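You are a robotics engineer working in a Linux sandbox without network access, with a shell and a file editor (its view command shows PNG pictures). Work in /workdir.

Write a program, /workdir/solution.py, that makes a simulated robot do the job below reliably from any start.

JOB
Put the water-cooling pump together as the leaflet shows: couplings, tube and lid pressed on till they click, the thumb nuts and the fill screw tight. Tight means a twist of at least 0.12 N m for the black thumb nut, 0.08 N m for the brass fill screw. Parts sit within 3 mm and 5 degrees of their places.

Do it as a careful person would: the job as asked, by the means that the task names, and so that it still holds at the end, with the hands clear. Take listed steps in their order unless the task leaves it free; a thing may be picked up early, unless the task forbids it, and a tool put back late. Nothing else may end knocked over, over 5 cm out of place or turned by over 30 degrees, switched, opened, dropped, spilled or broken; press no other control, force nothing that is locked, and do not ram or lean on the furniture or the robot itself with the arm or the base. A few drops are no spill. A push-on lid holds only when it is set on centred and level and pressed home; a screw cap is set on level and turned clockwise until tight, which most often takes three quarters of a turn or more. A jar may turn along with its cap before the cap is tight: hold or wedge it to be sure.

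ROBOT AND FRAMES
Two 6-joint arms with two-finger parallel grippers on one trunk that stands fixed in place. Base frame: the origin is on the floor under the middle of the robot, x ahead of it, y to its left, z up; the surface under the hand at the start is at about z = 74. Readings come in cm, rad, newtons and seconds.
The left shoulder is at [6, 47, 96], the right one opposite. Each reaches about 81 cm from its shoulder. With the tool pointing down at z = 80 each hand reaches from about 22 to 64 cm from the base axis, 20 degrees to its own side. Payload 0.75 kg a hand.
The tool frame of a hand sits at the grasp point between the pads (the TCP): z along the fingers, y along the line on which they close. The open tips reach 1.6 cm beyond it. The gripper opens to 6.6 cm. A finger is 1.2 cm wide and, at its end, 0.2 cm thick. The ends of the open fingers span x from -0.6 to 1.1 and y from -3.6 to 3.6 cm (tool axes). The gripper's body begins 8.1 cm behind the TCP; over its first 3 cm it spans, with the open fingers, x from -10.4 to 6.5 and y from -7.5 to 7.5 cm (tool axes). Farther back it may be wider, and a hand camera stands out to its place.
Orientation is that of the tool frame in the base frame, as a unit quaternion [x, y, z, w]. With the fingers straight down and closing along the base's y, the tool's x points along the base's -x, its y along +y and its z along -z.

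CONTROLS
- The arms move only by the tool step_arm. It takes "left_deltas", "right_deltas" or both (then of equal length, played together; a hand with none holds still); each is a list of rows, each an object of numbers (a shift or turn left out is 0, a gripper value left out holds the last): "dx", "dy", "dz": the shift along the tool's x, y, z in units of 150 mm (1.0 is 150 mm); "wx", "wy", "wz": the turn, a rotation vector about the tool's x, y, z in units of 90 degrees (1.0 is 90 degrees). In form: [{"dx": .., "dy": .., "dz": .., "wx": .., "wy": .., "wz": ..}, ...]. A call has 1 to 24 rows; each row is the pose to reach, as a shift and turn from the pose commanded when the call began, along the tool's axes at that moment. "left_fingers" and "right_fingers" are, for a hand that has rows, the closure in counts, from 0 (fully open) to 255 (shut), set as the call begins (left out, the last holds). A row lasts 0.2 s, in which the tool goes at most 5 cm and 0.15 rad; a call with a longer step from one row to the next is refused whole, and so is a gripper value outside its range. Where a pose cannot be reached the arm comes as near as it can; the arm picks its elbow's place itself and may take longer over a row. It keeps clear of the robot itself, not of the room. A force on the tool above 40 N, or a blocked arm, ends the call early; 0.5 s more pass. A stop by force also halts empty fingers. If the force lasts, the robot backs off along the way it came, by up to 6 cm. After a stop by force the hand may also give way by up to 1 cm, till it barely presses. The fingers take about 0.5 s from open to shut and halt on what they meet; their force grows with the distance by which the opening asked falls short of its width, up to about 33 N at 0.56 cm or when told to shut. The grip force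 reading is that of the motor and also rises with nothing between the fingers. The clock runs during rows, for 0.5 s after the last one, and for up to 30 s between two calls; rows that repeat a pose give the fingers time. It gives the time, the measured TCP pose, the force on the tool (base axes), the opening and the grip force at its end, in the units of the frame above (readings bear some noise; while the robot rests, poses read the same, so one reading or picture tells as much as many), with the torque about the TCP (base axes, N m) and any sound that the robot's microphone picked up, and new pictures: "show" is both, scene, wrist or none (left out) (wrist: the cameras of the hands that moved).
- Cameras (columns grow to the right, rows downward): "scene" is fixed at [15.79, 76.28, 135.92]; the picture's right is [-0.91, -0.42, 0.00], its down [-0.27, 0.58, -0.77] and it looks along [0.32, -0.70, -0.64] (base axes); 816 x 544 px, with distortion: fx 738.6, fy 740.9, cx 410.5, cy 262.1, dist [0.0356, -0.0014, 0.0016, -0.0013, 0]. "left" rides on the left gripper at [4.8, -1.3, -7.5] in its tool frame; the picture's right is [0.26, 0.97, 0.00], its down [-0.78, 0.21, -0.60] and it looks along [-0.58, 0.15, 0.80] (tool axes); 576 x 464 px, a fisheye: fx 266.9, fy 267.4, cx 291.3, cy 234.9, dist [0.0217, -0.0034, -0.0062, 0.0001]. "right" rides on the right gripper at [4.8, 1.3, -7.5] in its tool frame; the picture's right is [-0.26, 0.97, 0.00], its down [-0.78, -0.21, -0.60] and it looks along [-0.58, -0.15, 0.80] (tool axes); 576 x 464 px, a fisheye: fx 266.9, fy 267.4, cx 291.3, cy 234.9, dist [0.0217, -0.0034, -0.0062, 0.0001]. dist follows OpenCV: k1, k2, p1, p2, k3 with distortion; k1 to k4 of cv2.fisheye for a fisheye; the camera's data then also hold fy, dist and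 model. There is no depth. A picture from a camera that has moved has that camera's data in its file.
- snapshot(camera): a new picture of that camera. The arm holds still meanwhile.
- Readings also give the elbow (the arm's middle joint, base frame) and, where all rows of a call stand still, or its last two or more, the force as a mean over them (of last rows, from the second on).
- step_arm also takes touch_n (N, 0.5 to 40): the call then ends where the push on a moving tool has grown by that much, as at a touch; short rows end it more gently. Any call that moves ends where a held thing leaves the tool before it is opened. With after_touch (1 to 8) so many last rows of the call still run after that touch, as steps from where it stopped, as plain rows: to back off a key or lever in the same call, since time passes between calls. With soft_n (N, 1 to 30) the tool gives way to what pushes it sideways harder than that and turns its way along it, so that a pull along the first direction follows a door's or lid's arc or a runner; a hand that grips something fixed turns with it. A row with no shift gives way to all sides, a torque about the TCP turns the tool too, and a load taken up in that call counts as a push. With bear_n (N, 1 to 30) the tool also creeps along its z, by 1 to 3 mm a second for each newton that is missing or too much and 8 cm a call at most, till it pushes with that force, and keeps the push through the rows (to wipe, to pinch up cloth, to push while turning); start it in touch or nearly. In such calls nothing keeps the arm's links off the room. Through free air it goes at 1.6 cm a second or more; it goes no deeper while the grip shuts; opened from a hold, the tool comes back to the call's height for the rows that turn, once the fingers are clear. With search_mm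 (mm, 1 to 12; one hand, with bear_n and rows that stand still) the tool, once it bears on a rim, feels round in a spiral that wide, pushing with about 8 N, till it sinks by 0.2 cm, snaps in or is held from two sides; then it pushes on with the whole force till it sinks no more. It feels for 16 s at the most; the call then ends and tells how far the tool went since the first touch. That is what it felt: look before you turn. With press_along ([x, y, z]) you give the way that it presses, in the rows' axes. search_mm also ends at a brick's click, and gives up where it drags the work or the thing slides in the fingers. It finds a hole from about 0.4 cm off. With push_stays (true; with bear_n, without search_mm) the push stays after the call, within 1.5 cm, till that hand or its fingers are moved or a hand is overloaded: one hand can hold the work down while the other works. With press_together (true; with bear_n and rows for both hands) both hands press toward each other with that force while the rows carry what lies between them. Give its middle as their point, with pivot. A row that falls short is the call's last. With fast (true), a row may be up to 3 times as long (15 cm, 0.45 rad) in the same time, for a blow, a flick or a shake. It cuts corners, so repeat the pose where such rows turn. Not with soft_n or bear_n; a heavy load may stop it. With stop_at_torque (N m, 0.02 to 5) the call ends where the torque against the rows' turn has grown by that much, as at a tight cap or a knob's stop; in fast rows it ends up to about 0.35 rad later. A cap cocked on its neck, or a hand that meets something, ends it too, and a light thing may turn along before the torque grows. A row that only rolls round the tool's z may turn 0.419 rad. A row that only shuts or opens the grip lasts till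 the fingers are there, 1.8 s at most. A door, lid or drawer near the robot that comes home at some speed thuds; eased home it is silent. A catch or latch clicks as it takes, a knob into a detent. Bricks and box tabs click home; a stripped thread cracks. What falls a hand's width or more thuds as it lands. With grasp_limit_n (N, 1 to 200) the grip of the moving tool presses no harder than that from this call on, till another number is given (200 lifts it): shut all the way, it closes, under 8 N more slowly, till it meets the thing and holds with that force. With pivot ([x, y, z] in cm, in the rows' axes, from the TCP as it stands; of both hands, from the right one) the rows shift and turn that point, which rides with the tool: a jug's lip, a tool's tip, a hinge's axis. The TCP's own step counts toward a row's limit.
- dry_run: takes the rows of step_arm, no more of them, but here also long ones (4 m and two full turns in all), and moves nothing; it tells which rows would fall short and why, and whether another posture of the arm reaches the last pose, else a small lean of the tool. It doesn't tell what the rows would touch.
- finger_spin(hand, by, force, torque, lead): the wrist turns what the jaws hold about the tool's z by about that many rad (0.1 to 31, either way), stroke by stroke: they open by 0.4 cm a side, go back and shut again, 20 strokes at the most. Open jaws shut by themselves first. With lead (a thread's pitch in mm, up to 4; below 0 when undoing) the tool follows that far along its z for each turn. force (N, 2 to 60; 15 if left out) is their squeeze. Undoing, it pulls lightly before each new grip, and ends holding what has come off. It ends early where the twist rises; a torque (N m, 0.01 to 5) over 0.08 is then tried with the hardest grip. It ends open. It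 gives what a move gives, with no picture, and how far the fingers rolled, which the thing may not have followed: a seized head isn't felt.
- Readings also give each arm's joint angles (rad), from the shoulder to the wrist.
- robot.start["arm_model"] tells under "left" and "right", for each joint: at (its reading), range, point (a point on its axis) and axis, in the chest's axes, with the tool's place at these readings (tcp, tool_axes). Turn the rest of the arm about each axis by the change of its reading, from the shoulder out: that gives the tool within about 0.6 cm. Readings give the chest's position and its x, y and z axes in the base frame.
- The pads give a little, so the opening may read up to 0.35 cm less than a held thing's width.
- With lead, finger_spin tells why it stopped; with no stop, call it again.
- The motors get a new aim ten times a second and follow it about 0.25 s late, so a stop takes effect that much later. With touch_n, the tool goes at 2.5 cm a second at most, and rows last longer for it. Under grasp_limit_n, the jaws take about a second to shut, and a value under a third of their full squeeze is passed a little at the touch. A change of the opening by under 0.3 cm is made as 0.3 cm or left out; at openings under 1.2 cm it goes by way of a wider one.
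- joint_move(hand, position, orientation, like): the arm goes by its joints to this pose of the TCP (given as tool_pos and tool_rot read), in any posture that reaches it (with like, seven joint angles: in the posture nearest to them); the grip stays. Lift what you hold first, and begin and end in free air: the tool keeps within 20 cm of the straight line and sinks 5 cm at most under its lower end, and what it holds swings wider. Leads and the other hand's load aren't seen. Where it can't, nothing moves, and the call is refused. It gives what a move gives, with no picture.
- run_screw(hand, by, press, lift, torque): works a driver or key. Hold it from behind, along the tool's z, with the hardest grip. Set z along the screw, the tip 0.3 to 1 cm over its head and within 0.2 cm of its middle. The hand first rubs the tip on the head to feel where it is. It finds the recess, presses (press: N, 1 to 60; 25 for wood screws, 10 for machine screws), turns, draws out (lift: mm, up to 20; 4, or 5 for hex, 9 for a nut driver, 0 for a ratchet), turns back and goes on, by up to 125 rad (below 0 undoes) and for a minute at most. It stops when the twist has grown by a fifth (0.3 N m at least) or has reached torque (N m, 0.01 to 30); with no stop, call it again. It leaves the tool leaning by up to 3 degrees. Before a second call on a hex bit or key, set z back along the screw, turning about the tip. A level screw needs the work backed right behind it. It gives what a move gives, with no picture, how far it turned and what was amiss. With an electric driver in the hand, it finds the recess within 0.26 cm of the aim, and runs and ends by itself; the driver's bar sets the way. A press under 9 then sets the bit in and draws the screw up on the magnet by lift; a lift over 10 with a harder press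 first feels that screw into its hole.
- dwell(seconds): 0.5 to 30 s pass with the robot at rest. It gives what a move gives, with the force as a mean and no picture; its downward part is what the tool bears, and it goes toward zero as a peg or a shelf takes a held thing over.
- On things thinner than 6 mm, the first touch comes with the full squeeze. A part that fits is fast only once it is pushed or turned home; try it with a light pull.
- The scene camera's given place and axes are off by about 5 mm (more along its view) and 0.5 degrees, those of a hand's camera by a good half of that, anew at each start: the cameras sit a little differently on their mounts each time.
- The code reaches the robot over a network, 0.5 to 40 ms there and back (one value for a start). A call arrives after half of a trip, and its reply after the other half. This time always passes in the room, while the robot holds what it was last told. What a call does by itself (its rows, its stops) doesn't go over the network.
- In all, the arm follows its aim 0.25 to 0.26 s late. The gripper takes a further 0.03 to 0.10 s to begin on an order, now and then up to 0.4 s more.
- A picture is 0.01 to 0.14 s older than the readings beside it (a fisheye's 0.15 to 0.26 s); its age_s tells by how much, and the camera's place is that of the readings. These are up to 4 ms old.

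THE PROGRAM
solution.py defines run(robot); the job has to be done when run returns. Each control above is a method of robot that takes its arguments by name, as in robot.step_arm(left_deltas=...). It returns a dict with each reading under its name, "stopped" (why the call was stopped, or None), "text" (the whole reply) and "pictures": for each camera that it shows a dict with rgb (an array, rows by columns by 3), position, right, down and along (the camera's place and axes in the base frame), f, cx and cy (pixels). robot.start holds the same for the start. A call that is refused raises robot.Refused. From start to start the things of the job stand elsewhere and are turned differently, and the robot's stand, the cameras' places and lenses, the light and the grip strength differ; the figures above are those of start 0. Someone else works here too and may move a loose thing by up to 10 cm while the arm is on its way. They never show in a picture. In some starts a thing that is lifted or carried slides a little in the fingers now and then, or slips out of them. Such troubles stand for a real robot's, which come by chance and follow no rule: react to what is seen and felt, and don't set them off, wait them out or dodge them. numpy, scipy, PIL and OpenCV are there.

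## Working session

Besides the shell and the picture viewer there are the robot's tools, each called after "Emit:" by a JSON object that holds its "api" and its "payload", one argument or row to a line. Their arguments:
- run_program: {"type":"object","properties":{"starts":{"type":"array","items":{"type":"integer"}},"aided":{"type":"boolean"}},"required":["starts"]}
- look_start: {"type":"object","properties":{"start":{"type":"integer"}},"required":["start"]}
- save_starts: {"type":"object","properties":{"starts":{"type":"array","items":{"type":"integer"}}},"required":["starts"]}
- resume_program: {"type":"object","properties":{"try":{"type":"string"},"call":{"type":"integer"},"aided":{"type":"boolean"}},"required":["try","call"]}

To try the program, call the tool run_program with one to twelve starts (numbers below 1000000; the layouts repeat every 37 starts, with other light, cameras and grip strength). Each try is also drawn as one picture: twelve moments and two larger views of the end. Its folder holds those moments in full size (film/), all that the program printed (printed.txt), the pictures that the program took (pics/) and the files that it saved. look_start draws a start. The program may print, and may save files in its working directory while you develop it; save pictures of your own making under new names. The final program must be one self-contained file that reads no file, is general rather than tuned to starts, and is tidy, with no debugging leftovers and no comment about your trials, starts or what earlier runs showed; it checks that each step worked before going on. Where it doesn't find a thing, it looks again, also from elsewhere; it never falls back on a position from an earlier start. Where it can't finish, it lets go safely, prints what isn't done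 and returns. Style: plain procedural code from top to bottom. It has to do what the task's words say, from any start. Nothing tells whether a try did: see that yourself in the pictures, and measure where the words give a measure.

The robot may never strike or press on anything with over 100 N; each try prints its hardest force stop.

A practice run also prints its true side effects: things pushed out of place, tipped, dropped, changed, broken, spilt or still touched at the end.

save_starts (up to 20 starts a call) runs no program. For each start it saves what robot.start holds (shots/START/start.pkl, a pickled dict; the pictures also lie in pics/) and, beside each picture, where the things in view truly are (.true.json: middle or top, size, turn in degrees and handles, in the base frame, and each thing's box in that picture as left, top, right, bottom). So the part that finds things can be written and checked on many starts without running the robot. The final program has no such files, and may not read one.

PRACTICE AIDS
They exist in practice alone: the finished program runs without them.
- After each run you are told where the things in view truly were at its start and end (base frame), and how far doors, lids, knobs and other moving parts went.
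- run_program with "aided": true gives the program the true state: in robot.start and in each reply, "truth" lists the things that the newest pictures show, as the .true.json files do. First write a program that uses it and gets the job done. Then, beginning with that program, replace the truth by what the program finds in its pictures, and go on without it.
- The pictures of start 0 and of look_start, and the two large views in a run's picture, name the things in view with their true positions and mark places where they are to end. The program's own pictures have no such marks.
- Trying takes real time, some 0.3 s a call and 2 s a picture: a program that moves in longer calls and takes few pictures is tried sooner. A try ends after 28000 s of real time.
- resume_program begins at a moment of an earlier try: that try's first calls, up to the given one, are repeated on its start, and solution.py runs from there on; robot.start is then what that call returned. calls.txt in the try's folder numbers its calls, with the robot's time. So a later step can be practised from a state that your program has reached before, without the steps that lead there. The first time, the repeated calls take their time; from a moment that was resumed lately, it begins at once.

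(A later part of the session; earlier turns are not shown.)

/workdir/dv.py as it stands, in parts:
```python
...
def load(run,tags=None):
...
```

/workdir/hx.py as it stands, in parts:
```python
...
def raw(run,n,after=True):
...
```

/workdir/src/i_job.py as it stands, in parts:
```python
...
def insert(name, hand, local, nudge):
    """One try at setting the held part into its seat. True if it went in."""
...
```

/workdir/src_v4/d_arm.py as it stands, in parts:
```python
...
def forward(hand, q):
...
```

Emit:
{"api": "run_program", "payload": {
  "starts": [2,3,6,9],
  "aided": true
}}

```text
start 2: the program ran to its end; ended at 1100 s after 696 calls; force stops 0; side effects: none; picture: runs/044_start2/film.png
truly, at the start (base frame, cm): pump body middle [39.1, 3.4, 77.4], turned 175.0 degrees; orange impeller middle [22.3, 27.4, 75.1], turned 52.0 degrees; red seal ring middle [31.0, 24.8, 75.5], turned -78.0 degrees; white pump top middle [49.0, 24.3, 75.6], turned -60.0 degrees; blue strainer middle [44.8, -19.2, 76.8], turned -177.0 degrees; black thumb nut middle [24.0, -1.1, 74.7], turned 118.0 degrees; black thumb nut middle [38.2, -10.5, 74.7], turned 9.0 degrees; black thumb nut middle [19.7, -9.6, 74.7], turned -157.0 degrees; black thumb nut middle [36.6, 17.4, 74.7], turned -79.0 degrees; chrome hose coupling middle [47.1, 12.8, 74.9], turned 130.0 degrees; chrome hose coupling middle [22.4, 4.5, 74.9], turned -120.0 degrees; clear reservoir tube middle [24.0, 11.9, 76.3], turned -53.0 degrees; black reservoir lid middle [50.3, -13.9, 75.0], turned -80.0 degrees; brass fill screw middle [37.5, -5.9, 75.0], turned 89.0 degrees; fitting holder middle [31.6, -18.0, 74.7], turned -90.0 degrees; seal holder middle [31.0, 24.8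, 74.9], turned -78.0 degrees
truly, at the end (base frame, cm): pump body middle [32.4, 3.9, 77.4], turned 87.0 degrees; orange impeller middle [22.3, 27.4, 75.1], turned 52.0 degrees; white pump top middle [32.4, 3.8, 79.6], turned 87.0 degrees; blue strainer middle [44.8, -19.2, 76.8], turned -177.0 degrees; black thumb nut middle [24.0, -1.1, 74.7], turned 118.0 degrees; black thumb nut middle [34.0, -2.3, 80.9], turned -148.0 degrees; black thumb nut middle [19.7, -9.6, 74.7], turned -157.0 degrees; black thumb nut middle [30.8, 10.0, 80.9], turned 64.0 degrees; chrome hose coupling middle [31.1, 6.9, 81.2], turned -140.0 degrees; chrome hose coupling middle [34.1, 6.7, 81.1], turned 81.0 degrees; clear reservoir tube middle [38.8, 38.0, 76.3], turned -75.0 degrees; black reservoir lid middle [50.3, -13.9, 75.0], turned -80.0 degrees; brass fill screw middle [40.8, 21.8, 75.0], turned 85.0 degrees; key switch middle [29.7, -46.9, 75.5], turned -90.0 degrees; key switch middle [33.5, -46.9, 75.5], turned -90.0 degrees; key switch middle [29.7, -50.5, 75.5], turned -90.0 degrees
6 mounted; 0 mishaps

start 3: the program ran to its end; ended at 322 s after 160 calls; force stops 0; side effects: none; picture: runs/044_start3/film.png
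truly, at the start (base frame, cm): pump body middle [36.8, -5.0, 77.4], turned 146.0 degrees; orange impeller middle [37.3, 9.8, 75.1], turned 148.0 degrees; red seal ring middle [38.1, 20.2, 75.5], turned -72.0 degrees; white pump top middle [55.8, 13.0, 75.6], turned 50.0 degrees; blue strainer middle [25.8, -27.0, 76.8], turned 86.0 degrees; black thumb nut middle [52.8, -12.0, 74.7], turned 46.0 degrees; black thumb nut middle [33.8, -17.6, 74.7], turned -137.0 degrees; black thumb nut middle [53.4, -42.4, 74.7], turned -56.0 degrees; black thumb nut middle [30.2, -25.3, 74.7], turned 104.0 degrees; chrome hose coupling middle [38.5, -43.1, 74.9], turned -56.0 degrees; chrome hose coupling middle [59.8, -13.2, 74.9], turned -44.0 degrees; clear reservoir tube middle [49.9, -20.5, 76.3], turned 22.0 degrees; black reservoir lid middle [31.7, -31.7, 75.0], turned 132.0 degrees; brass fill screw middle [48.3, -29.3, 75.0], turned -141.0 degrees; fitting holder middle [41.6, -28.0, 74.7], turned -90.0 degrees; seal holder middle [38.1, 20.2, 74.9], turned -72.0 degrees
truly, at the end (base frame, cm): pump body middle [33.9, -3.0, 77.4], turned 104.0 degrees; orange impeller middle [37.3, 9.8, 75.1], turned 148.0 degrees; red seal ring middle [34.3, -4.8, 78.2], turned -136.0 degrees; white pump top middle [55.8, 13.0, 75.6], turned 50.0 degrees; blue strainer middle [25.8, -27.0, 76.8], turned 86.0 degrees; black thumb nut middle [52.8, -12.0, 74.7], turned 46.0 degrees; black thumb nut middle [33.8, -17.6, 74.7], turned -137.0 degrees; black thumb nut middle [53.4, -42.4, 74.7], turned -56.0 degrees; black thumb nut middle [30.2, -25.3, 74.7], turned 104.0 degrees; chrome hose coupling middle [38.5, -43.1, 74.9], turned -56.0 degrees; chrome hose coupling middle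 [59.8, -13.2, 74.9], turned -44.0 degrees; clear reservoir tube middle [49.9, -20.5, 76.3], turned 22.0 degrees; black reservoir lid middle [31.7, -31.7, 75.0], turned 132.0 degrees; brass fill screw middle [48.3, -29.3, 75.0], turned -141.0 degrees; seal holder middle [38.1, 20.3, 74.9], turned -72.0 degrees; fitting holder middle [41.6, -28.0, 74.7], turned -90.0 degrees
n run
    assemble()
    ~~~~~~~~^^
  File "/workdir/src/i_job.py", line 387, in assemble
    mark(name)
    ~~~~^^^^^^
  File "/workdir/hx.py", line 62, in mark
    if len(LAST.get('msgs',[]))>=LIMIT['mishaps'] or LAST['t']>LIMIT['t']: raise RuntimeError('dev guard')
                                                                           ^^^^^^^^^^^^^^^^^^^^^^^^^^^^^^^
RuntimeError: dev guard

1 mounted; 3 mishaps

start 6: the program ran to its end; ended at 1107 s after 614 calls; force stops 0; side effects: none; picture: runs/044_start6/film.png
truly, at the start (base frame, cm): pump body middle [52.7, 17.5, 77.4], turned -94.0 degrees; orange impeller middle [42.9, 20.3, 75.1], turned 67.0 degrees; red seal ring middle [26.6, 20.5, 75.5], turned -65.0 degrees; white pump top middle [26.8, 3.3, 75.6], turned -64.0 degrees; blue strainer middle [40.2, -3.1, 76.8], turned 24.0 degrees; black thumb nut middle [46.7, -13.2, 74.7], turned -124.0 degrees; black thumb nut middle [46.0, -27.8, 74.7], turned 57.0 degrees; black thumb nut middle [35.5, -36.2, 74.7], turned 124.0 degrees; black thumb nut middle [54.8, -28.5, 74.7], turned 173.0 degrees; chrome hose coupling middle [43.9, -37.7, 74.9], turned 159.0 degrees; chrome hose coupling middle [45.6, -6.9, 74.9], turned -160.0 degrees; clear reservoir tube middle [40.3, 5.4, 76.3], turned -60.0 degrees; black reservoir lid middle [48.0, -19.9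, 75.0], turned 115.0 degrees; brass fill screw middle [26.8, -9.4, 75.0], turned -47.0 degrees; seal holder middle [26.6, 20.5, 74.9], turned -65.0 degrees; fitting holder middle [36.6, -23.0, 74.7], turned -90.0 degrees
truly, at the end (base frame, cm): pump body middle [49.5, 25.8, 77.4], turned -76.0 degrees; orange impeller middle [42.9, 20.3, 75.1], turned 67.0 degrees; white pump top middle [49.5, 25.8, 79.6], turned -76.0 degrees; blue strainer middle [40.2, -3.1, 76.8], turned 24.0 degrees; black thumb nut middle [52.8, 20.4, 80.9], turned 85.0 degrees; black thumb nut middle [46.1, 31.3, 80.9], turned -60.0 degrees; black thumb nut middle [35.5, -36.2, 74.7], turned 124.0 degrees; black thumb nut middle [54.8, -28.5, 74.7], turned 173.0 degrees; chrome hose coupling middle [51.7, 23.3, 81.2], turned 111.0 degrees; chrome hose coupling middle [48.7, 22.4, 81.2], turned 103.0 degrees; clear reservoir tube middle [40.3, 5.4, 76.3], turned -60.0 degrees; black reservoir lid middle [48.0, -19.9, 75.0], turned 115.0 degrees; brass fill screw middle [26.8, -9.4, 75.0], turned -47.0 degrees; key switch middle [34.7, -51.9, 75.5], turned -90.0 degrees; key switch middle [38.5, -51.9, 75.5], turned -90.0 degrees; key switch middle [34.7, -55.5, 75.5], turned -90.0 degrees
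6 mounted; 0 mishaps

start 9: the program ran to its end; ended at 958 s after 595 calls; force stops 0; side effects: none; picture: runs/044_start9/film.png
truly, at the start (base frame, cm): pump body middle [38.9, 12.0, 77.4], turned -87.0 degrees; orange impeller middle [48.2, 47.5, 75.1], turned -106.0 degrees; red seal ring middle [26.6, 32.5, 75.5], turned -68.0 degrees; white pump top middle [42.1, 31.9, 75.6], turned -54.0 degrees; blue strainer middle [48.7, -9.8, 76.8], turned 162.0 degrees; black thumb nut middle [52.9, 9.9, 74.7], turned 29.0 degrees; black thumb nut middle [50.8, -1.7, 74.7], turned 48.0 degrees; black thumb nut middle [43.4, -11.6, 74.7], turned -157.0 degrees; black thumb nut middle [30.5, -8.3, 74.7], turned -125.0 degrees; chrome hose coupling middle [48.7, 10.6, 74.9], turned -74.0 degrees; chrome hose coupling middle [31.6, -22.5, 74.9], turned -116.0 degrees; clear reservoir tube middle [25.6, 11.7, 76.3], turned 28.0 degrees; black reservoir lid middle [58.1, 16.7, 75.0], turned 22.0 degrees; brass fill screw middle [27.3, -0.1, 75.0], turned 5.0 degrees; fitting holder middle [36.6, -8.0, 74.7], turned -90.0 degrees; seal holder middle [26.6, 32.5, 74.9], turned -68.0 degrees
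truly, at the end (base frame, cm): pump body middle [38.1, 12.1, 77.4], turned -88.0 degrees; orange impeller middle [48.2, 47.5, 75.1], turned -106.0 degrees; white pump top middle [38.1, 12.2, 79.6], turned -88.0 degrees; blue strainer middle [48.7, -9.8, 76.8], turned 162.0 degrees; black thumb nut middle [52.9, 9.9, 74.7], turned 29.0 degrees; black thumb nut middle [50.8, -1.7, 74.7], turned 48.0 degrees; black thumb nut middle [40.2, 6.1, 80.9], turned -31.0 degrees; black thumb nut middle [35.9, 18.2, 80.9], turned 45.0 degrees; chrome hose coupling middle [36.8, 9.2, 81.2], turned 125.0 degrees; chrome hose coupling middle [39.7, 9.2, 81.1], turned 147.0 degrees; clear reservoir tube middle [25.6, 11.7, 76.3], turned 28.0 degrees; black reservoir lid middle [58.1, 16.7, 75.0], turned 22.0 degrees; brass fill screw middle [27.3, -0.1, 75.0], turned 5.0 degrees; key switch middle [34.7, -44.1, 75.5], turned -90.0 degrees; key switch middle [34.7, -40.5, 75.5], turned -90.0 degrees; key switch middle [34.7, -36.9, 75.5], turned -90.0 degrees
6 mounted; 0 mishaps
```

```bash
cd /workdir; tail -n 22 runs/044_start3/log.txt | cut -c1-220 | head -14; grep -h "hangs\|squeezed\|left ring\|released ring" runs/044_*/log.txt | cut -c1-170; echo; grep -h "collar\|clicked\|sunk coupling" runs/044_*/log.txt | cut -c1-150
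```

```text
 154 ===== top t 311.4 cpu 37.69
 154 PRINT top: the top can't be grasped
 156 ===== top t 315.6 cpu 37.85
 156 PRINT top: the top can't be grasped
 158 ===== top t 319.0 cpu 38.02
 158 PRINT top: the top can't be grasped
 160 CRASH Traceback (most recent call last):
  File "/workdir/hx.py", line 77, in main
    else: run(robot)
          ~~~^^^^^^^
  File "/workdir/src/i_job.py", line 401, in run
    assemble()
    ~~~~~~~~^^
  File "/workdir/src/i_job.py", line 387, in assemble
 152 released ring [-0. -0. -0.] TRUE [-0.22 -0.16 -0.15] tilt 5 yaw -92 ERR [-0.17  0.21 -0.15] left
 156 hangs ring [-0.19 -0.14  0.25] 0.95 [-0.16  0.04  0.99] TRUE [-0.22 -0.16 -0.15] tilt 5 yaw -92 ERR [-0.01  0.03 -0.4 ] left
 165 squeezed ring [-0.19 -0.14  0.25] [-0.01 -0.09 -0.06] 4.86 TRUE [-0.11 -0.07 -0.05] tilt 3 yaw -92 ERR [-0.05  0.1  -0.3 ] left
 171 hangs ring [-0.07 -0.06  0.17] 0.96 [ 0.06 -0.03  1.  ] TRUE [-0.11 -0.07 -0.15] tilt 4 yaw -92 ERR [ 0.03 -0.02 -0.32] left
 179 squeezed ring [-0.07 -0.06  0.17] [-0.05 -0.1  -0.02] 4.88 TRUE [-0.    0.03 -0.05] tilt 0 yaw -92 ERR [-0.01  0.11 -0.22] left
 184 hangs ring [0.01 0.06 0.03] 0.92 [-0.01 -0.    1.  ] TRUE [-0.    0.03 -0.05] tilt 0 yaw -92 ERR [-0.01 -0.03 -0.08] left
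 184 left ring [0.03 0.06 0.03] 0.88 0.95 [-0.01  0.    1.  ] TRUE [-0.    0.03 -0.05] tilt 0 yaw -92 ERR [ 0.01 -0.05 -0.08] left
 136 released ring [-0. -0. -0.] TRUE [-0.19  0.29 -0.05] tilt 6 yaw -242 ERR [-0.27 -0.22 -0.05] right
 140 hangs ring [-0.18  0.25  0.27] 0.92 [-0.07 -0.07  1.  ] TRUE [-0.19  0.29 -0.05] tilt 6 yaw -242 ERR [-0.03 -0.03 -0.32] right
 149 squeezed ring [-0.18  0.25  0.27] [0.15 0.08 0.4 ] 4.8 TRUE [-0.04  0.05 -0.05] tilt 0 yaw -240 ERR [ 0.01  0.24 -0.33] right
 154 hangs ring [0.01 0.03 0.  ] 0.91 [0.01 0.02 1.  ] TRUE [-0.04  0.05 -0.05] tilt 0 yaw -240 ERR [-0.04 -0.04 -0.05] right
 154 left ring [0.02 0.03 0.01] 0.95 0.91 [0.01 0.02 1.  ] TRUE [-0.04  0.05 -0.05] tilt 0 yaw -240 ERR [-0.04 -0.05 -0.06] right
  87 released ring [ 0.  0. -0.] TRUE [ 0.07 -0.26 -0.05] tilt 5 yaw -75 ERR [ 0.04  0.27 -0.04] left
  91 hangs ring [ 0.01 -0.25  0.17] 0.85 [-0.06 -0.02  1.  ] TRUE [ 0.07 -0.26 -0.05] tilt 5 yaw -75 ERR [ 0.06  0.03 -0.22] left
 100 squeezed ring [ 0.01 -0.25  0.17] [-0.02  0.01  0.01] 4.81 TRUE [ 0.05  0.05 -0.05] tilt 0 yaw -75 ERR [ 0.04 -0.3  -0.22] left
 105 hangs ring [ 0.02  0.1  -0.02] 0.94 [0. 0. 1.] TRUE [ 0.05  0.05 -0.05] tilt 0 yaw -75 ERR [ 0.04  0.04 -0.03] left
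 105 left ring [ 0.02  0.1  -0.02] 0.92 0.93 [0. 0. 1.] TRUE [ 0.05  0.05 -0.05] tilt 0 yaw -75 ERR [ 0.03  0.05 -0.03] left
  76 released ring [-0.  0. -0.] TRUE [-0.3   0.11 -0.15] tilt 6 yaw -73 ERR [-0.27 -0.16 -0.15] left
  80 hangs ring [-0.31  0.16  0.23] 0.91 [0.02 0.09 1.  ] TRUE [-0.3   0.11 -0.15] tilt 6 yaw -73 ERR [ 0.    0.05 -0.38] left
  90 squeezed ring [-0.31  0.16  0.23] [ 0.1  -0.05  0.03] 4.84 TRUE [ 0.1  -0.01 -0.05] tilt 0 yaw -76 ERR [ 0.04 -0.44 -0.28] left
  95 hangs ring [ 0.07  0.01 -0.  ] 0.92 [ 0.   -0.01  1.  ] TRUE [ 0.1  -0.01 -0.05] tilt 0 yaw -76 ERR [ 0.01 -0.03 -0.05] left
  95 left ring [ 0.08  0.01 -0.  ] 0.93 0.93 [ 0.01 -0.    1.  ] TRUE [ 0.1  -0.01 -0.05] tilt 0 yaw -76 ERR [ 0.01 -0.02 -0.05] left

 546 collar 2.42 [ 4.3 -2.5  2.6] 1.04
 566 sunk coupling 1 [-0.13 -0.07  0.81] TRUE [-0.17 -0.05  0.58] tilt 2 yaw -228 ERR [ 0.02  0.04 -0.23] left
 580 clicked coupling 1 [0.01 0.   0.01] True TRUE [-0.07 -0.04 -0.02] tilt 1 yaw -227 ERR [ 0.1  -0.   -0.03] left
 649 collar 2.68 [-6.   1.5  3.5] 1.01
 674 sunk coupling 2 [-0.01  0.09  0.81] TRUE [-0.12  0.05  0.68] tilt 2 yaw -2 ERR [-0.02 -0.11 -0.13] left
 689 clicked coupling 2 [ 0.06 -0.19 -0.37] True TRUE [-0.11 -0.05 -0.02] tilt 0 yaw -6 ERR [ 0.15 -0.15  0.36] left
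 474 collar 2.31 [-2.9  3.7  2.8] 1.04
 488 sunk coupling 1 [-0.01  0.05  0.72] TRUE [-0.04  0.03  0.68] tilt 2 yaw 186 ERR [ 0.03 -0.   -0.04] left
 502 clicked coupling 1 [0.01 0.03 0.02] True TRUE [-0.04  0.03 -0.02] tilt 3 yaw 187 ERR [ 0.05  0.02 -0.04] left
 573 collar 2.49 [-3.7  5.3  3.3] 1.01
 590 sunk coupling 2 [0.04 0.08 0.79] TRUE [0.03 0.02 0.78] tilt 1 yaw 179 ERR [-0.05 -0.02 -0.01] left
 608 clicked coupling 2 [ 0.14 -0.16 -0.14] True TRUE [ 0.11 -0.1  -0.02] tilt 6 yaw 179 ERR [ 0.07 -0.01  0.12] left
 454 collar 2.23 [-1.7  4.8  0.6] 1.04
 468 sunk coupling 1 [0.12 0.03 0.72] TRUE [0.06 0.09 0.58] tilt 3 yaw 235 ERR [ 0.06  0.07 -0.14] left
 483 clicked coupling 1 [-0.    0.01  0.03] True TRUE [-0.05 -0.   -0.02] tilt 2 yaw 235 ERR [ 0.05 -0.01 -0.05] left
 549 collar 2.41 [-0.1  0.7  2.5] 1.04
 567 sunk coupling 2 [0.04 0.16 0.84] TRUE [-0.05  0.1   0.58] tilt 4 yaw 206 ERR [-0.05 -0.1  -0.26] left
 589 clicked coupling 2 [ 0.07 -0.08 -0.  ] True TRUE [-0.15  0.1  -0.02] tilt 5 yaw 213 ERR [ 0.25 -0.13  0.01] left
```

```bash
cd /workdir; grep -h "pulled\|stroke\|===== nut\|===== coupling 1" runs/044_start[269]/log.txt | cut -c1-140 | sed 's/ERR.*//'
```

```text
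 243 ===== nut 1 t 428.7 cpu 38.1
 266 pulled nut 1 [0.2  0.09 0.54] [-0.04  0.08  0.05] [-0.5  1.1 -6.6] 
 276 stroke nut 1 [-0.   -0.    0.39] 1.83 5.66 False 1.48 TRUE [-0.05 -0.02  0.26] tilt 0 yaw 60 
 284 stroke nut 1 [-0.    0.    0.32] 2.73 5.66 False 1.49 TRUE [-0.05 -0.02  0.26] tilt 0 yaw -263 
 294 stroke nut 1 [ 0.   -0.    0.25] 3.62 5.65 False 1.48 TRUE [ 0.05 -0.02  0.16] tilt 0 yaw -227 
 302 stroke nut 1 [0.   0.   0.18] 4.52 5.65 False 1.46 TRUE [-0.05 -0.02  0.06] tilt 0 yaw -192 
 311 stroke nut 1 [ 0.   -0.    0.12] 5.42 5.66 False 1.44 TRUE [-0.05 -0.02 -0.04] tilt 0 yaw -156 
 319 stroke nut 1 [-0.    0.    0.05] 6.0 3.61 False 1.46 TRUE [ 0.05 -0.02 -0.04] tilt 0 yaw -2 
 328 stroke nut 1 [0. 0. 0.] 6.03 0.2 True 1.46 TRUE [ 0.05 -0.02 -0.04] tilt 0 yaw -9 
 337 stroke nut 1 [ 0. -0.  0.] 6.11 0.46 True 1.48 TRUE [ 0.05  0.08 -0.04] tilt 0 yaw -20 
 344 stroke nut 1 [-0. -0.  0.] 6.19 0.53 False 1.46 TRUE [ 0.05  0.08 -0.04] tilt 0 yaw -20 
 351 stroke nut 1 [ 0.  0. -0.] 6.21 0.15 True 1.46 TRUE [ 0.05  0.08 -0.04] tilt 0 yaw -20 
 358 stroke nut 1 [-0.  0.  0.] 6.3 0.55 False 1.48 TRUE [-0.05  0.08 -0.04] tilt 0 yaw -23 
 368 stroke nut 1 [ 0.  0. -0.] 6.35 0.29 True 1.46 TRUE [-0.05 -0.02 -0.04] tilt 0 yaw -22 
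 375 stroke nut 1 [-0. -0. -0.] 6.37 0.16 True 1.48 TRUE [-0.05 -0.02 -0.04] tilt 0 yaw -23 
 378 ===== nut 2 t 622.7 cpu 41.11
 414 pulled nut 2 [0.03 0.11 0.47] [-0.11 -0.04  0.01] [ 4.7  6.7 -2.7] 
 425 stroke nut 2 [0.   0.   0.39] 1.83 5.65 False 1.46 TRUE [-0.07  0.01  0.26] tilt 0 yaw -169 
 435 stroke nut 2 [ 0.   -0.    0.32] 2.73 5.65 False 1.46 TRUE [0.03 0.11 0.26] tilt 0 yaw -128 
 445 stroke nut 2 [-0.   -0.    0.25] 3.63 5.65 False 1.46 TRUE [0.1  0.   0.16] tilt 0 yaw -87 
 454 stroke nut 2 [-0.    0.    0.18] 4.53 5.65 False 1.4 TRUE [ 0.03 -0.01  0.06] tilt 0 yaw -38 
 462 stroke nut 2 [-0.   -0.    0.12] 5.43 5.65 False 1.46 TRUE [ 0.06 -0.01 -0.04] tilt 0 yaw 2 
 470 stroke nut 2 [-0.    0.    0.05] 6.0 3.6 False 1.48 TRUE [ 0.06  0.09 -0.04] tilt 0 yaw -204 
 479 stroke nut 2 [0. 0. 0.] 6.08 0.54 False 1.44 TRUE [-0.04  0.08 -0.04] tilt 0 yaw -220 
 487 stroke nut 2 [0. 0. 0.] 6.12 0.21 True 1.46 TRUE [-0.04  0.08 -0.04] tilt 0 yaw -228 
 496 stroke nut 2 [ 0.  0. -0.] 6.13 0.11 True 1.46 TRUE [-0.01 -0.02 -0.04] tilt 0 yaw -233 
 503 stroke nut 2 [0. 0. 0.] 6.15 0.08 True 1.46 TRUE [-0.01 -0.02 -0.04] tilt 0 yaw -235 
 506 ===== coupling 1 t 818.5 cpu 44.6
 142 ===== nut 1 t 272.3 cpu 36.5
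 195 pulled nut 1 [ 0.15 -0.72  0.64] [-0.2  -0.07  0.13] [-4.6  1.6 -5.4] 
 206 stroke nut 1 [ 0.   -0.    0.39] 1.82 5.66 False 1.48 TRUE [ 0.07 -0.04  0.26] tilt 0 yaw 252 
 214 stroke nut 1 [-0.   -0.    0.32] 2.72 5.65 False 1.48 TRUE [-0.03 -0.02  0.26] tilt 0 yaw -72 
 223 stroke nut 1 [ 0.   -0.    0.25] 3.62 5.65 False 1.48 TRUE [ 0.02 -0.03  0.16] tilt 0 yaw -36 
 231 stroke nut 1 [ 0.   -0.    0.18] 4.52 5.66 False 1.43 TRUE [ 0.02 -0.03  0.06] tilt 0 yaw -1 
 239 stroke nut 1 [ 0.   -0.    0.12] 5.42 5.66 False 1.48 TRUE [ 0.02 -0.03 -0.04] tilt 0 yaw 35 
 247 stroke nut 1 [0.   0.   0.05] 6.0 3.65 False 1.48 TRUE [ 0.02 -0.03 -0.04] tilt 0 yaw 187 
 255 stroke nut 1 [0. 0. 0.] 6.04 0.24 True 1.46 TRUE [ 0.02 -0.03 -0.04] tilt 0 yaw 184 
 262 stroke nut 1 [0. 0. 0.] 6.11 0.45 True 1.46 TRUE [ 0.02 -0.03 -0.04] tilt 0 yaw 169 
 269 stroke nut 1 [ 0. -0. -0.] 6.12 0.09 True 1.4 TRUE [-0.02  0.07 -0.04] tilt 0 yaw 160 
 272 ===== nut 2 t 494.1 cpu 39.2
 326 pulled nut 2 [-0.02  0.23  0.88] [-0.03 -0.01  0.34] [ 2.3 -1.1  0. ] 
 347 pulled nut 2 [0.02 0.28 0.91] [ 0.07 -0.    0.38] [ 4.1 -0.4 -2. ] 
 360 pulled nut 2 [ 0.09 -0.64  0.21] [-0.11 -0.07  0.04] [ 7.  -2.6 -8.7] 
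 372 stroke nut 2 [-0.    0.    0.39] 1.82 5.65 False 1.46 TRUE [-0.08  0.04  0.26] tilt 0 yaw 87 
 380 stroke nut 2 [0.   0.   0.32] 2.72 5.66 False 1.48 TRUE [0.02 0.02 0.26] tilt 0 yaw 124 
 390 stroke nut 2 [0.   0.   0.25] 3.62 5.65 False 1.51 TRUE [-0.01  0.13  0.16] tilt 0 yaw 158 
 398 stroke nut 2 [-0.   -0.    0.18] 4.52 5.66 False 1.48 TRUE [-0.03  0.03  0.06] tilt 0 yaw 194 
 406 stroke nut 2 [-0.    0.    0.12] 5.42 5.65 False 1.46 TRUE [-0.03  0.03 -0.04] tilt 0 yaw 231 
 414 stroke nut 2 [0.   0.   0.05] 6.0 3.62 True 1.46 TRUE [-0.06 -0.07 -0.04] tilt 0 yaw 25 
 422 stroke nut 2 [0. 0. 0.] 6.03 0.2 True 1.43 TRUE [-0.06 -0.07 -0.04] tilt 0 yaw 18 
 431 stroke nut 2 [ 0. -0.  0.] 6.05 0.15 True 1.46 TRUE [-0.06 -0.07 -0.04] tilt 0 yaw 16 
 434 ===== coupling 1 t 815.0 cpu 43.18
 129 ===== nut 1 t 244.8 cpu 28.57
 185 pulled nut 1 [0.07 0.01 0.42] [-0.04  0.    0.05] [ 5.2 -7.4 -5. ] 
 197 stroke nut 1 [ 0.   -0.    0.39] 1.79 5.66 False 1.48 TRUE [-0.03  0.09  0.26] tilt 0 yaw 141 
 207 stroke nut 1 [-0.   -0.    0.32] 2.69 5.66 False 1.45 TRUE [-0.03 -0.01  0.26] tilt 0 yaw 176 
 217 stroke nut 1 [ 0.   -0.    0.26] 3.59 5.65 False 1.45 TRUE [ 0.03 -0.01  0.16] tilt 0 yaw 215 
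 225 stroke nut 1 [ 0.   -0.    0.19] 4.49 5.66 False 1.45 TRUE [ 0.03 -0.01  0.06] tilt 0 yaw 252 
 233 stroke nut 1 [ 0.   -0.    0.12] 5.39 5.65 False 1.48 TRUE [ 0.03 -0.01 -0.04] tilt 0 yaw -72 
 241 stroke nut 1 [-0.   -0.    0.05] 6.0 3.82 False 1.48 TRUE [ 0.   -0.   -0.04] tilt 0 yaw 70 
 250 stroke nut 1 [ 0. -0.  0.] 6.01 0.06 True 1.48 TRUE [ 0.   -0.   -0.04] tilt 0 yaw 62 
 258 stroke nut 1 [-0. -0.  0.] 6.03 0.11 True 1.48 TRUE [ 0.   -0.   -0.04] tilt 0 yaw 56 
 265 stroke nut 1 [0. 0. 0.] 6.11 0.54 True 1.45 TRUE [ 0.   -0.   -0.04] tilt 0 yaw 56 
 268 ===== nut 2 t 462.6 cpu 31.43
 319 pulled nut 2 [ 0.01 -0.09  0.51] [-0.07  0.02  0.04] [ 5.1 -4.  -5.3] 
 331 stroke nut 2 [0.   0.   0.39] 1.79 5.65 False 1.48 TRUE [-0.03  0.01  0.26] tilt 0 yaw 213 
 339 stroke nut 2 [-0.    0.    0.32] 2.69 5.66 False 1.48 TRUE [0.07 0.01 0.26] tilt 0 yaw 250 
 349 stroke nut 2 [-0.    0.    0.26] 3.59 5.65 False 1.48 TRUE [0.07 0.01 0.16] tilt 0 yaw -73 
 357 stroke nut 2 [0.   0.   0.19] 4.49 5.65 False 1.48 TRUE [-0.07  0.01  0.06] tilt 0 yaw -40 
 365 stroke nut 2 [0.   0.   0.12] 5.39 5.65 False 1.45 TRUE [ 0.03  0.01 -0.04] tilt 0 yaw -4 
 373 stroke nut 2 [ 0.   -0.    0.05] 6.0 3.81 True 1.42 TRUE [ 0.03 -0.09 -0.04] tilt 0 yaw 147 
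 380 stroke nut 2 [-0. -0.  0.] 6.05 0.34 True 1.48 TRUE [ 0.03 -0.09 -0.04] tilt 0 yaw 136 
 387 stroke nut 2 [ 0.  0. -0.] 6.06 0.06 True 1.48 TRUE [ 0.03 -0.09 -0.04] tilt 0 yaw 133 
 390 ===== coupling 1 t 652.9 cpu 34.61
```

```bash
cd /workdir; cat > /tmp/q.py <<'E'
import sys; sys.path.insert(0,'/workdir')
from hx import *
for run,ns in (('044_start2',(546,649)),('044_start6',(474,573)),('044_start9',(454,549))):
    raw(run,100); M=pickle.load(open(f'/workdir/runs/{run}/logs.pkl','rb'))[1]
    for n in ns:
        print_=[ (m[0],round(at(forward(m[1],m[2]+ARM[m[1]]['zero']),[.35,0,1.6])[2]-74,2),round(m[3][2],1),m[4]) for m in M if n-4<=m[0]<=n+1]
        sys.stdout.write(str(np.array(print_).tolist())+'\n')
E
python3 /tmp/q.py; sed -n '/^ 56[0-9] /,/^ 608/p' runs/044_start6/log.txt | cut -c1-150;  sed -n '/^ 54[0-9] /,/^ 589/p' runs/044_start9/log.txt | cut -c1-150
```

```text
[[542.0, 4.51, -0.1, 3.04], [543.0, 4.46, 0.1, 3.04], [544.0, 2.52, -0.4, 3.04], [545.0, 2.55, -0.3, 1.04], [546.0, 2.42, 2.6, 1.04], [547.0, 2.43, 1.7, 0.97]]
[[645.0, 4.36, -2.4, 2.95], [646.0, 2.67, -0.9, 2.95], [647.0, 2.66, -0.2, 2.95], [648.0, 2.72, -0.1, 1.01], [649.0, 2.68, 3.5, 1.01], [650.0, 2.69, 2.7, 0.97]]
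[[470.0, 5.95, -1.2, 3.07], [471.0, 4.32, -1.0, 3.07], [472.0, 2.4, -0.9, 3.07], [473.0, 2.49, -0.3, 1.04], [474.0, 2.31, 2.8, 1.04], [475.0, 2.32, 0.5, 0.96]]
[[569.0, 6.05, -0.8, 3.04], [570.0, 4.37, -1.5, 3.04], [571.0, 2.47, -1.1, 3.04], [572.0, 2.49, -0.4, 1.01], [573.0, 2.49, 3.3, 1.01], [574.0, 2.48, 3.5, 0.96]]
[[450.0, 2.13, -0.2, 3.07], [451.0, 2.36, -1.8, 3.07], [452.0, 2.19, -1.7, 3.07], [453.0, 2.3, -0.3, 1.04], [454.0, 2.23, 0.6, 1.04], [455.0, 2.23, 1.4, 0.96]]
[[545.0, 2.6, 0.2, 3.1], [546.0, 2.57, -1.4, 3.1], [547.0, 2.52, -3.0, 3.1], [548.0, 2.52, -0.7, 1.04], [549.0, 2.41, 2.5, 1.04], [550.0, 2.4, 1.9, 0.96]]
 563 check coupling 2 0.73 142 [ 0.01 -0.08  0.09  0.   -0.    0.  ]
 563 flipped 0.49
 564 bring coupling 2 left [27.31  7.52 78.09]
 568 check coupling 2 0.76 77 [ 0.12  0.12 -0.01 -0.    0.   -0.  ]
 568 flipped 0.6
 573 collar 2.49 [-3.7  5.3  3.3] 1.01
 574 took coupling 2 0.96 1.0
 576 grip coupling 2 0.9 [ 0.03  0.01 -0.04  0.    0.02 -0.  ] 0.96
 580 grip coupling 2 0.82 [ 0.04  0.01 -0.03  0.    0.02 -0.  ] 0.96
 580 pump 0.9 512 [ 0.11 -0.02  0.05  0.   -0.   -0.  ]
 584 grip coupling 2 0.85 [ 0.02 -0.02 -0.02  0.01  0.02 -0.  ] 0.96
 584 pump 0.88 496 [ 0.03 -0.01 -0.   -0.   -0.   -0.  ]
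 584 lined coupling 2 [ 0.18 -0.12  0.99] TRUE [ 0.11 -0.1   0.98] tilt 1 yaw 179 ERR [ 0.05 -0.07 -0.01] left
 588 grip coupling 2 0.84 [-0.   -0.02 -0.02  0.01  0.01 -0.  ] 0.96
 588 pump 0.89 503 [ 0.03  0.03  0.01  0.    0.   -0.  ]
 588 lined coupling 2 [-0.06 -0.01  1.19] TRUE [-0.09 -0.05  1.18] tilt 1 yaw 179 ERR [-0.03 -0.04 -0.01] left
 590 sunk coupling 2 [0.04 0.08 0.79] TRUE [0.03 0.02 0.78] tilt 1 yaw 179 ERR [-0.05 -0.02 -0.01] left
 591   push 1.0 [-0.04 -0.03 -0.78] [-1.7  0.7  2.8]
 592   push 2.5 [-0.03 -0.03 -0.73] [ 3.7 -2.1  4.7]
 593   push 4.0 [-0.03 -0.03 -0.64] [-1.9  1.8  4.2]
 594   push 5.5 [-0.03 -0.05 -0.6 ] [ 5.8 -2.1  8.7]
 595   push 7.0 [-0.02 -0.04 -0.59] [-0.3  0.4  7.2]
 596   push 8.5 [-0.03 -0.04 -0.53] [-2.1  1.3  7. ]
 597   push 10.0 [-0.03 -0.04 -0.51] [ 5.  -1.4 12.3]
 598   push 11.5 [-0.01 -0.04 -0.43] [ 1.3 -1.3 11.3]
 599   push 13.0 [-0.01 -0.04 -0.43] [ 6.5 -2.6 14.9]
 600   push 14.5 [-0.01 -0.05 -0.41] [ 5.8 -3.5 15.9]
 601   push 16.0 [-0.05 -0.05 -0.38] [ 8.2 -5.2 18.1]
 602   push 17.5 [ 0.2  -0.04 -0.22] [ 0.2 -0.2 17.1]
 603   push 19.0 [ 0.26 -0.1  -0.14] [ 1.6 -2.  20.9]
 604   push 20.5 [ 0.28 -0.09 -0.01] [ 1.   0.1 20.8]
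 605   push 22.0 [ 0.31 -0.1   0.09] [ 4.3 -1.9 23.4]
 606   > ['heard: snap']
 606   push 23.5 [ 0.29 -0.1   0.16] [ 4.1 -1.8 27.5]
 608 clicked coupling 2 [ 0.14 -0.16 -0.14] True TRUE [ 0.11 -0.1  -0.02] tilt 6 yaw 179 ERR [ 0.07 -0.01  0.12] left
 542 check coupling 2 0.73 85 [ 0.12 -0.28  0.05 -0.    0.    0.12]
 542 flipped 0.62
 549 collar 2.41 [-0.1  0.7  2.5] 1.04
 550 took coupling 2 0.96 1.0
 552 rival 0.56 0.57 [-0.22  0.02  0.13 -0.    0.01  0.  ]
 552 grip coupling 2 0.56 [ 0.07 -0.   -0.15  0.    0.01 -0.11] 0.96
 557 grip coupling 2 0.69 [ 0.22 -0.01 -0.19 -0.    0.05 -0.11] 0.96
 557 pump 0.89 533 [ 0.01  0.05  0.02  0.   -0.   -0.  ]
 561 grip coupling 2 0.78 [ 0.17 -0.05 -0.19  0.01  0.03 -0.12] 0.96
 561 pump 0.88 528 [ 0.04  0.   -0.02  0.   -0.   -0.  ]
 561 lined coupling 2 [0.07 0.08 1.14] TRUE [-0.05  0.1   0.98] tilt 1 yaw 207 ERR [ 0.04 -0.11 -0.16] left
 565 grip coupling 2 0.77 [ 0.17 -0.05 -0.2   0.01  0.03 -0.12] 0.96
 565 pump 0.87 524 [-0.    0.01  0.01  0.    0.   -0.  ]
 565 lined coupling 2 [-0.02  0.04  1.16] TRUE [-0.15  0.1   0.88] tilt 2 yaw 206 ERR [ 0.08 -0.1  -0.28] left
 567 sunk coupling 2 [0.04 0.16 0.84] TRUE [-0.05  0.1   0.58] tilt 4 yaw 206 ERR [-0.05 -0.1  -0.26] left
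 568   push 1.0 [-0.18 -0.03 -0.75] [ 3.3 -1.3  4.1]
 569   push 2.5 [-0.19 -0.01 -0.73] [-1.4  2.   7.1]
 570   push 4.0 [-0.21  0.   -0.73] [-2.9  6.   7.9]
 571   push 5.5 [-0.23  0.01 -0.72] [0.9 0.2 9.9]
 572   push 7.0 [-0.27  0.01 -0.7 ] [ 4.5 -4.5 11.7]
 573   push 8.5 [-0.29  0.03 -0.68] [ 4.  -3.8 12.5]
 574   push 10.0 [-0.29  0.07 -0.65] [ 0.9  0.5 12.8]
 575   push 11.5 [-0.32  0.08 -0.56] [ 2.3  0.3 14.7]
 576   push 13.0 [-0.35  0.08 -0.5 ] [ 6.4 -5.7 17.7]
 577   push 14.5 [-0.38  0.12 -0.47] [ 0.6  0.6 16.4]
 578   push 16.0 [-0.44  0.13 -0.43] [ 3.  -1.4 19.6]
 579   push 17.5 [-0.46  0.15 -0.4 ] [ 0.3  1.  20.4]
 580   push 19.0 [-0.49  0.15 -0.39] [ 4.9 -3.5 22.4]
 581   push 20.5 [-0.49  0.2  -0.34] [-0.4 -0.2 22.2]
 582   push 22.0 [-0.5   0.2  -0.32] [ 4.4 -4.4 24. ]
 583   push 23.5 [-0.48  0.19 -0.22] [ 0.8 -0.5 24.9]
 584   push 25.0 [-0.48  0.17 -0.19] [ 4.3 -5.3 28.5]
 585   push 26.5 [-0.48  0.18 -0.18] [-2.5  2.9 28.5]
 586   push 28.0 [-0.43  0.19  0.04] [ 4.  -4.8 29.7]
 587   > ['heard: snap']
 587   push 29.5 [-0.34  0.18  0.13] [ 5.7 -7.2 31.9]
 589 clicked coupling 2 [ 0.07 -0.08 -0.  ] True TRUE [-0.15  0.1  -0.02] tilt 5 yaw 213 ERR [ 0.25 -0.13  0.01] left
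```

```bash
cd /workdir; cat > /tmp/q.py <<'E'
import sys; sys.path.insert(0,'/workdir')
from hx import *
for run,ns in (('043_start2',(312,411)),('043_start11',(284,389)),('043_start12',(381,449)),('044_start2',(578,687)),('044_start6',(500,606)),('044_start9',(481,587))):
    M=pickle.load(open(f'/workdir/runs/{run}/logs.pkl','rb'))[1]
    for n in ns:
        m=[m for m in M if m[0]==n][0]; sys.stdout.write(f"{run} {n} {m[1]} {m[2]}\n")
E
python3 /tmp/q.py; sed -n '/^ 66[0-9] /,/^ 689/p' runs/044_start2/log.txt | cut -c1-150 | tail -22;  sed -n '/^ 48[0-9] /,/^ 502/p' runs/044_start6/log.txt | cut -c1-150 | tail -18
```

```text
043_start2 312 left [-0.99  0.58  1.5  -0.    1.05 -0.  ]
043_start2 411 left [-0.95  0.61  1.45 -0.01  1.06  1.85]
043_start11 284 left [-0.79  0.61  1.44 -0.03  1.09 -0.96]
043_start11 389 left [-0.75  0.55  1.55 -0.04  1.04  0.51]
043_start12 381 left [-0.74  0.68  1.31 -0.02  1.19  2.25]
043_start12 449 left [-0.79  0.71  1.26  0.01  1.19 -2.13]
044_start2 578 left [-1.    0.56  1.54 -0.    1.03  0.08]
044_start2 687 left [-0.97  0.62  1.44  0.02  1.09  2.07]
044_start6 500 left [-0.45  0.69  1.29 -0.07  1.16 -2.7 ]
044_start6 606 left [-0.52  0.62  1.43 -0.01  1.07 -1.1 ]
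044_start9 481 left [-0.83  0.66  1.36 -0.03  1.1  -2.61]
044_start9 587 left [-0.83  0.61  1.45 -0.13  1.05 -1.19]
 668 grip coupling 2 0.74 [ 0.18 -0.04  0.13  0.01  0.02  0.02] 0.97
 668 pump 0.85 543 [-0.1   0.11 -0.01 -0.    0.    0.  ]
 668 lined coupling 2 [-0.14 -0.05  1.23] TRUE [-0.21 -0.06  1.08] tilt 1 yaw -1 ERR [-0.   -0.08 -0.15] left
 672 grip coupling 2 0.73 [ 0.22 -0.04  0.1   0.01  0.03  0.01] 0.97
 672 pump 0.84 560 [ 0.06 -0.11  0.    0.   -0.   -0.  ]
 672 lined coupling 2 [-0.03  0.12  1.22] TRUE [-0.13  0.15  1.08] tilt 1 yaw -1 ERR [ 0.04 -0.08 -0.14] left
 674 sunk coupling 2 [-0.01  0.09  0.81] TRUE [-0.12  0.05  0.68] tilt 2 yaw -2 ERR [-0.02 -0.11 -0.13] left
 675   push 1.0 [-0.14 -0.02 -0.74] [-3.9  2.4  5.8]
 676   push 2.5 [-0.16 -0.   -0.68] [-0.8  1.1  8.1]
 677   push 4.0 [-0.16 -0.   -0.66] [-2.4  2.7 10.3]
 678   push 5.5 [-0.18 -0.02 -0.61] [-4.4  5.9  9.6]
 679   push 7.0 [-0.2  -0.01 -0.59] [-1.4 -0.7 13. ]
 680   push 8.5 [-0.2  -0.   -0.49] [-6.6  7.  12.5]
 681   push 10.0 [-0.21  0.02 -0.44] [-5.7  6.7 16.1]
 682   push 11.5 [-0.13  0.02 -0.38] [-0.5  0.  16.5]
 683   push 13.0 [-0.07  0.   -0.34] [-1.1  2.  18. ]
 684   push 14.5 [-0.01  0.01 -0.24] [ 2.1 -3.6 18.9]
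 685   push 16.0 [-0.01 -0.   -0.17] [ 0.4 -1.2 19.3]
 686   push 17.5 [-0.02 -0.05  0.01] [-0.4  0.2 18.3]
 687   > ['heard: snap']
 687   push 19.0 [-0.01 -0.02  0.37] [ 3.1 -4.1 19.1]
 689 clicked coupling 2 [ 0.06 -0.19 -0.37] True TRUE [-0.11 -0.05 -0.02] tilt 0 yaw -6 ERR [ 0.15 -0.15  0.36] left
 486 grip coupling 1 0.85 [-0.01  0.   -0.16  0.    0.01 -0.  ] 0.96
 486 pump 0.8 430 [-0.1   0.06  0.01  0.    0.   -0.  ]
 486 lined coupling 1 [-0.06  0.01  1.14] TRUE [-0.04  0.03  1.08] tilt 1 yaw 186 ERR [-0.03  0.02 -0.06] left
 488 sunk coupling 1 [-0.01  0.05  0.72] TRUE [-0.04  0.03  0.68] tilt 2 yaw 186 ERR [ 0.03 -0.   -0.04] left
 489   push 1.0 [-0.   -0.06 -0.69] [-3.4  1.9  4.7]
 490   push 2.5 [ 0.01 -0.07 -0.63] [ 4.3 -3.   6.9]
 491   push 4.0 [ 0.01 -0.07 -0.61] [-0.9  0.3  8.7]
 492   push 5.5 [ 0.   -0.08 -0.55] [ 5.6 -3.   9.9]
 493   push 7.0 [-0.   -0.08 -0.52] [-4.9  3.3 10.7]
 494   push 8.5 [-0.   -0.08 -0.43] [ 6.8 -2.4 12.9]
 495   push 10.0 [-0.02 -0.1  -0.42] [ 0.7  0.7 14.3]
 496   push 11.5 [-0.02 -0.1  -0.4 ] [ 6.6 -3.  15.2]
 497   push 13.0 [-0.   -0.11 -0.35] [ 0.6  0.4 16.6]
 498   push 14.5 [-0.01 -0.11 -0.32] [ 7.3 -3.6 19.2]
 499   push 16.0 [-0.01 -0.11 -0.3 ] [-4.8  2.1 19.4]
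 500   > ['heard: snap']
 500   push 17.5 [-0.01 -0.1   0.01] [ 6.2 -2.6 18.2]
 502 clicked coupling 1 [0.01 0.03 0.02] True TRUE [-0.04  0.03 -0.02] tilt 3 yaw 187 ERR [ 0.05  0.02 -0.04] left
```

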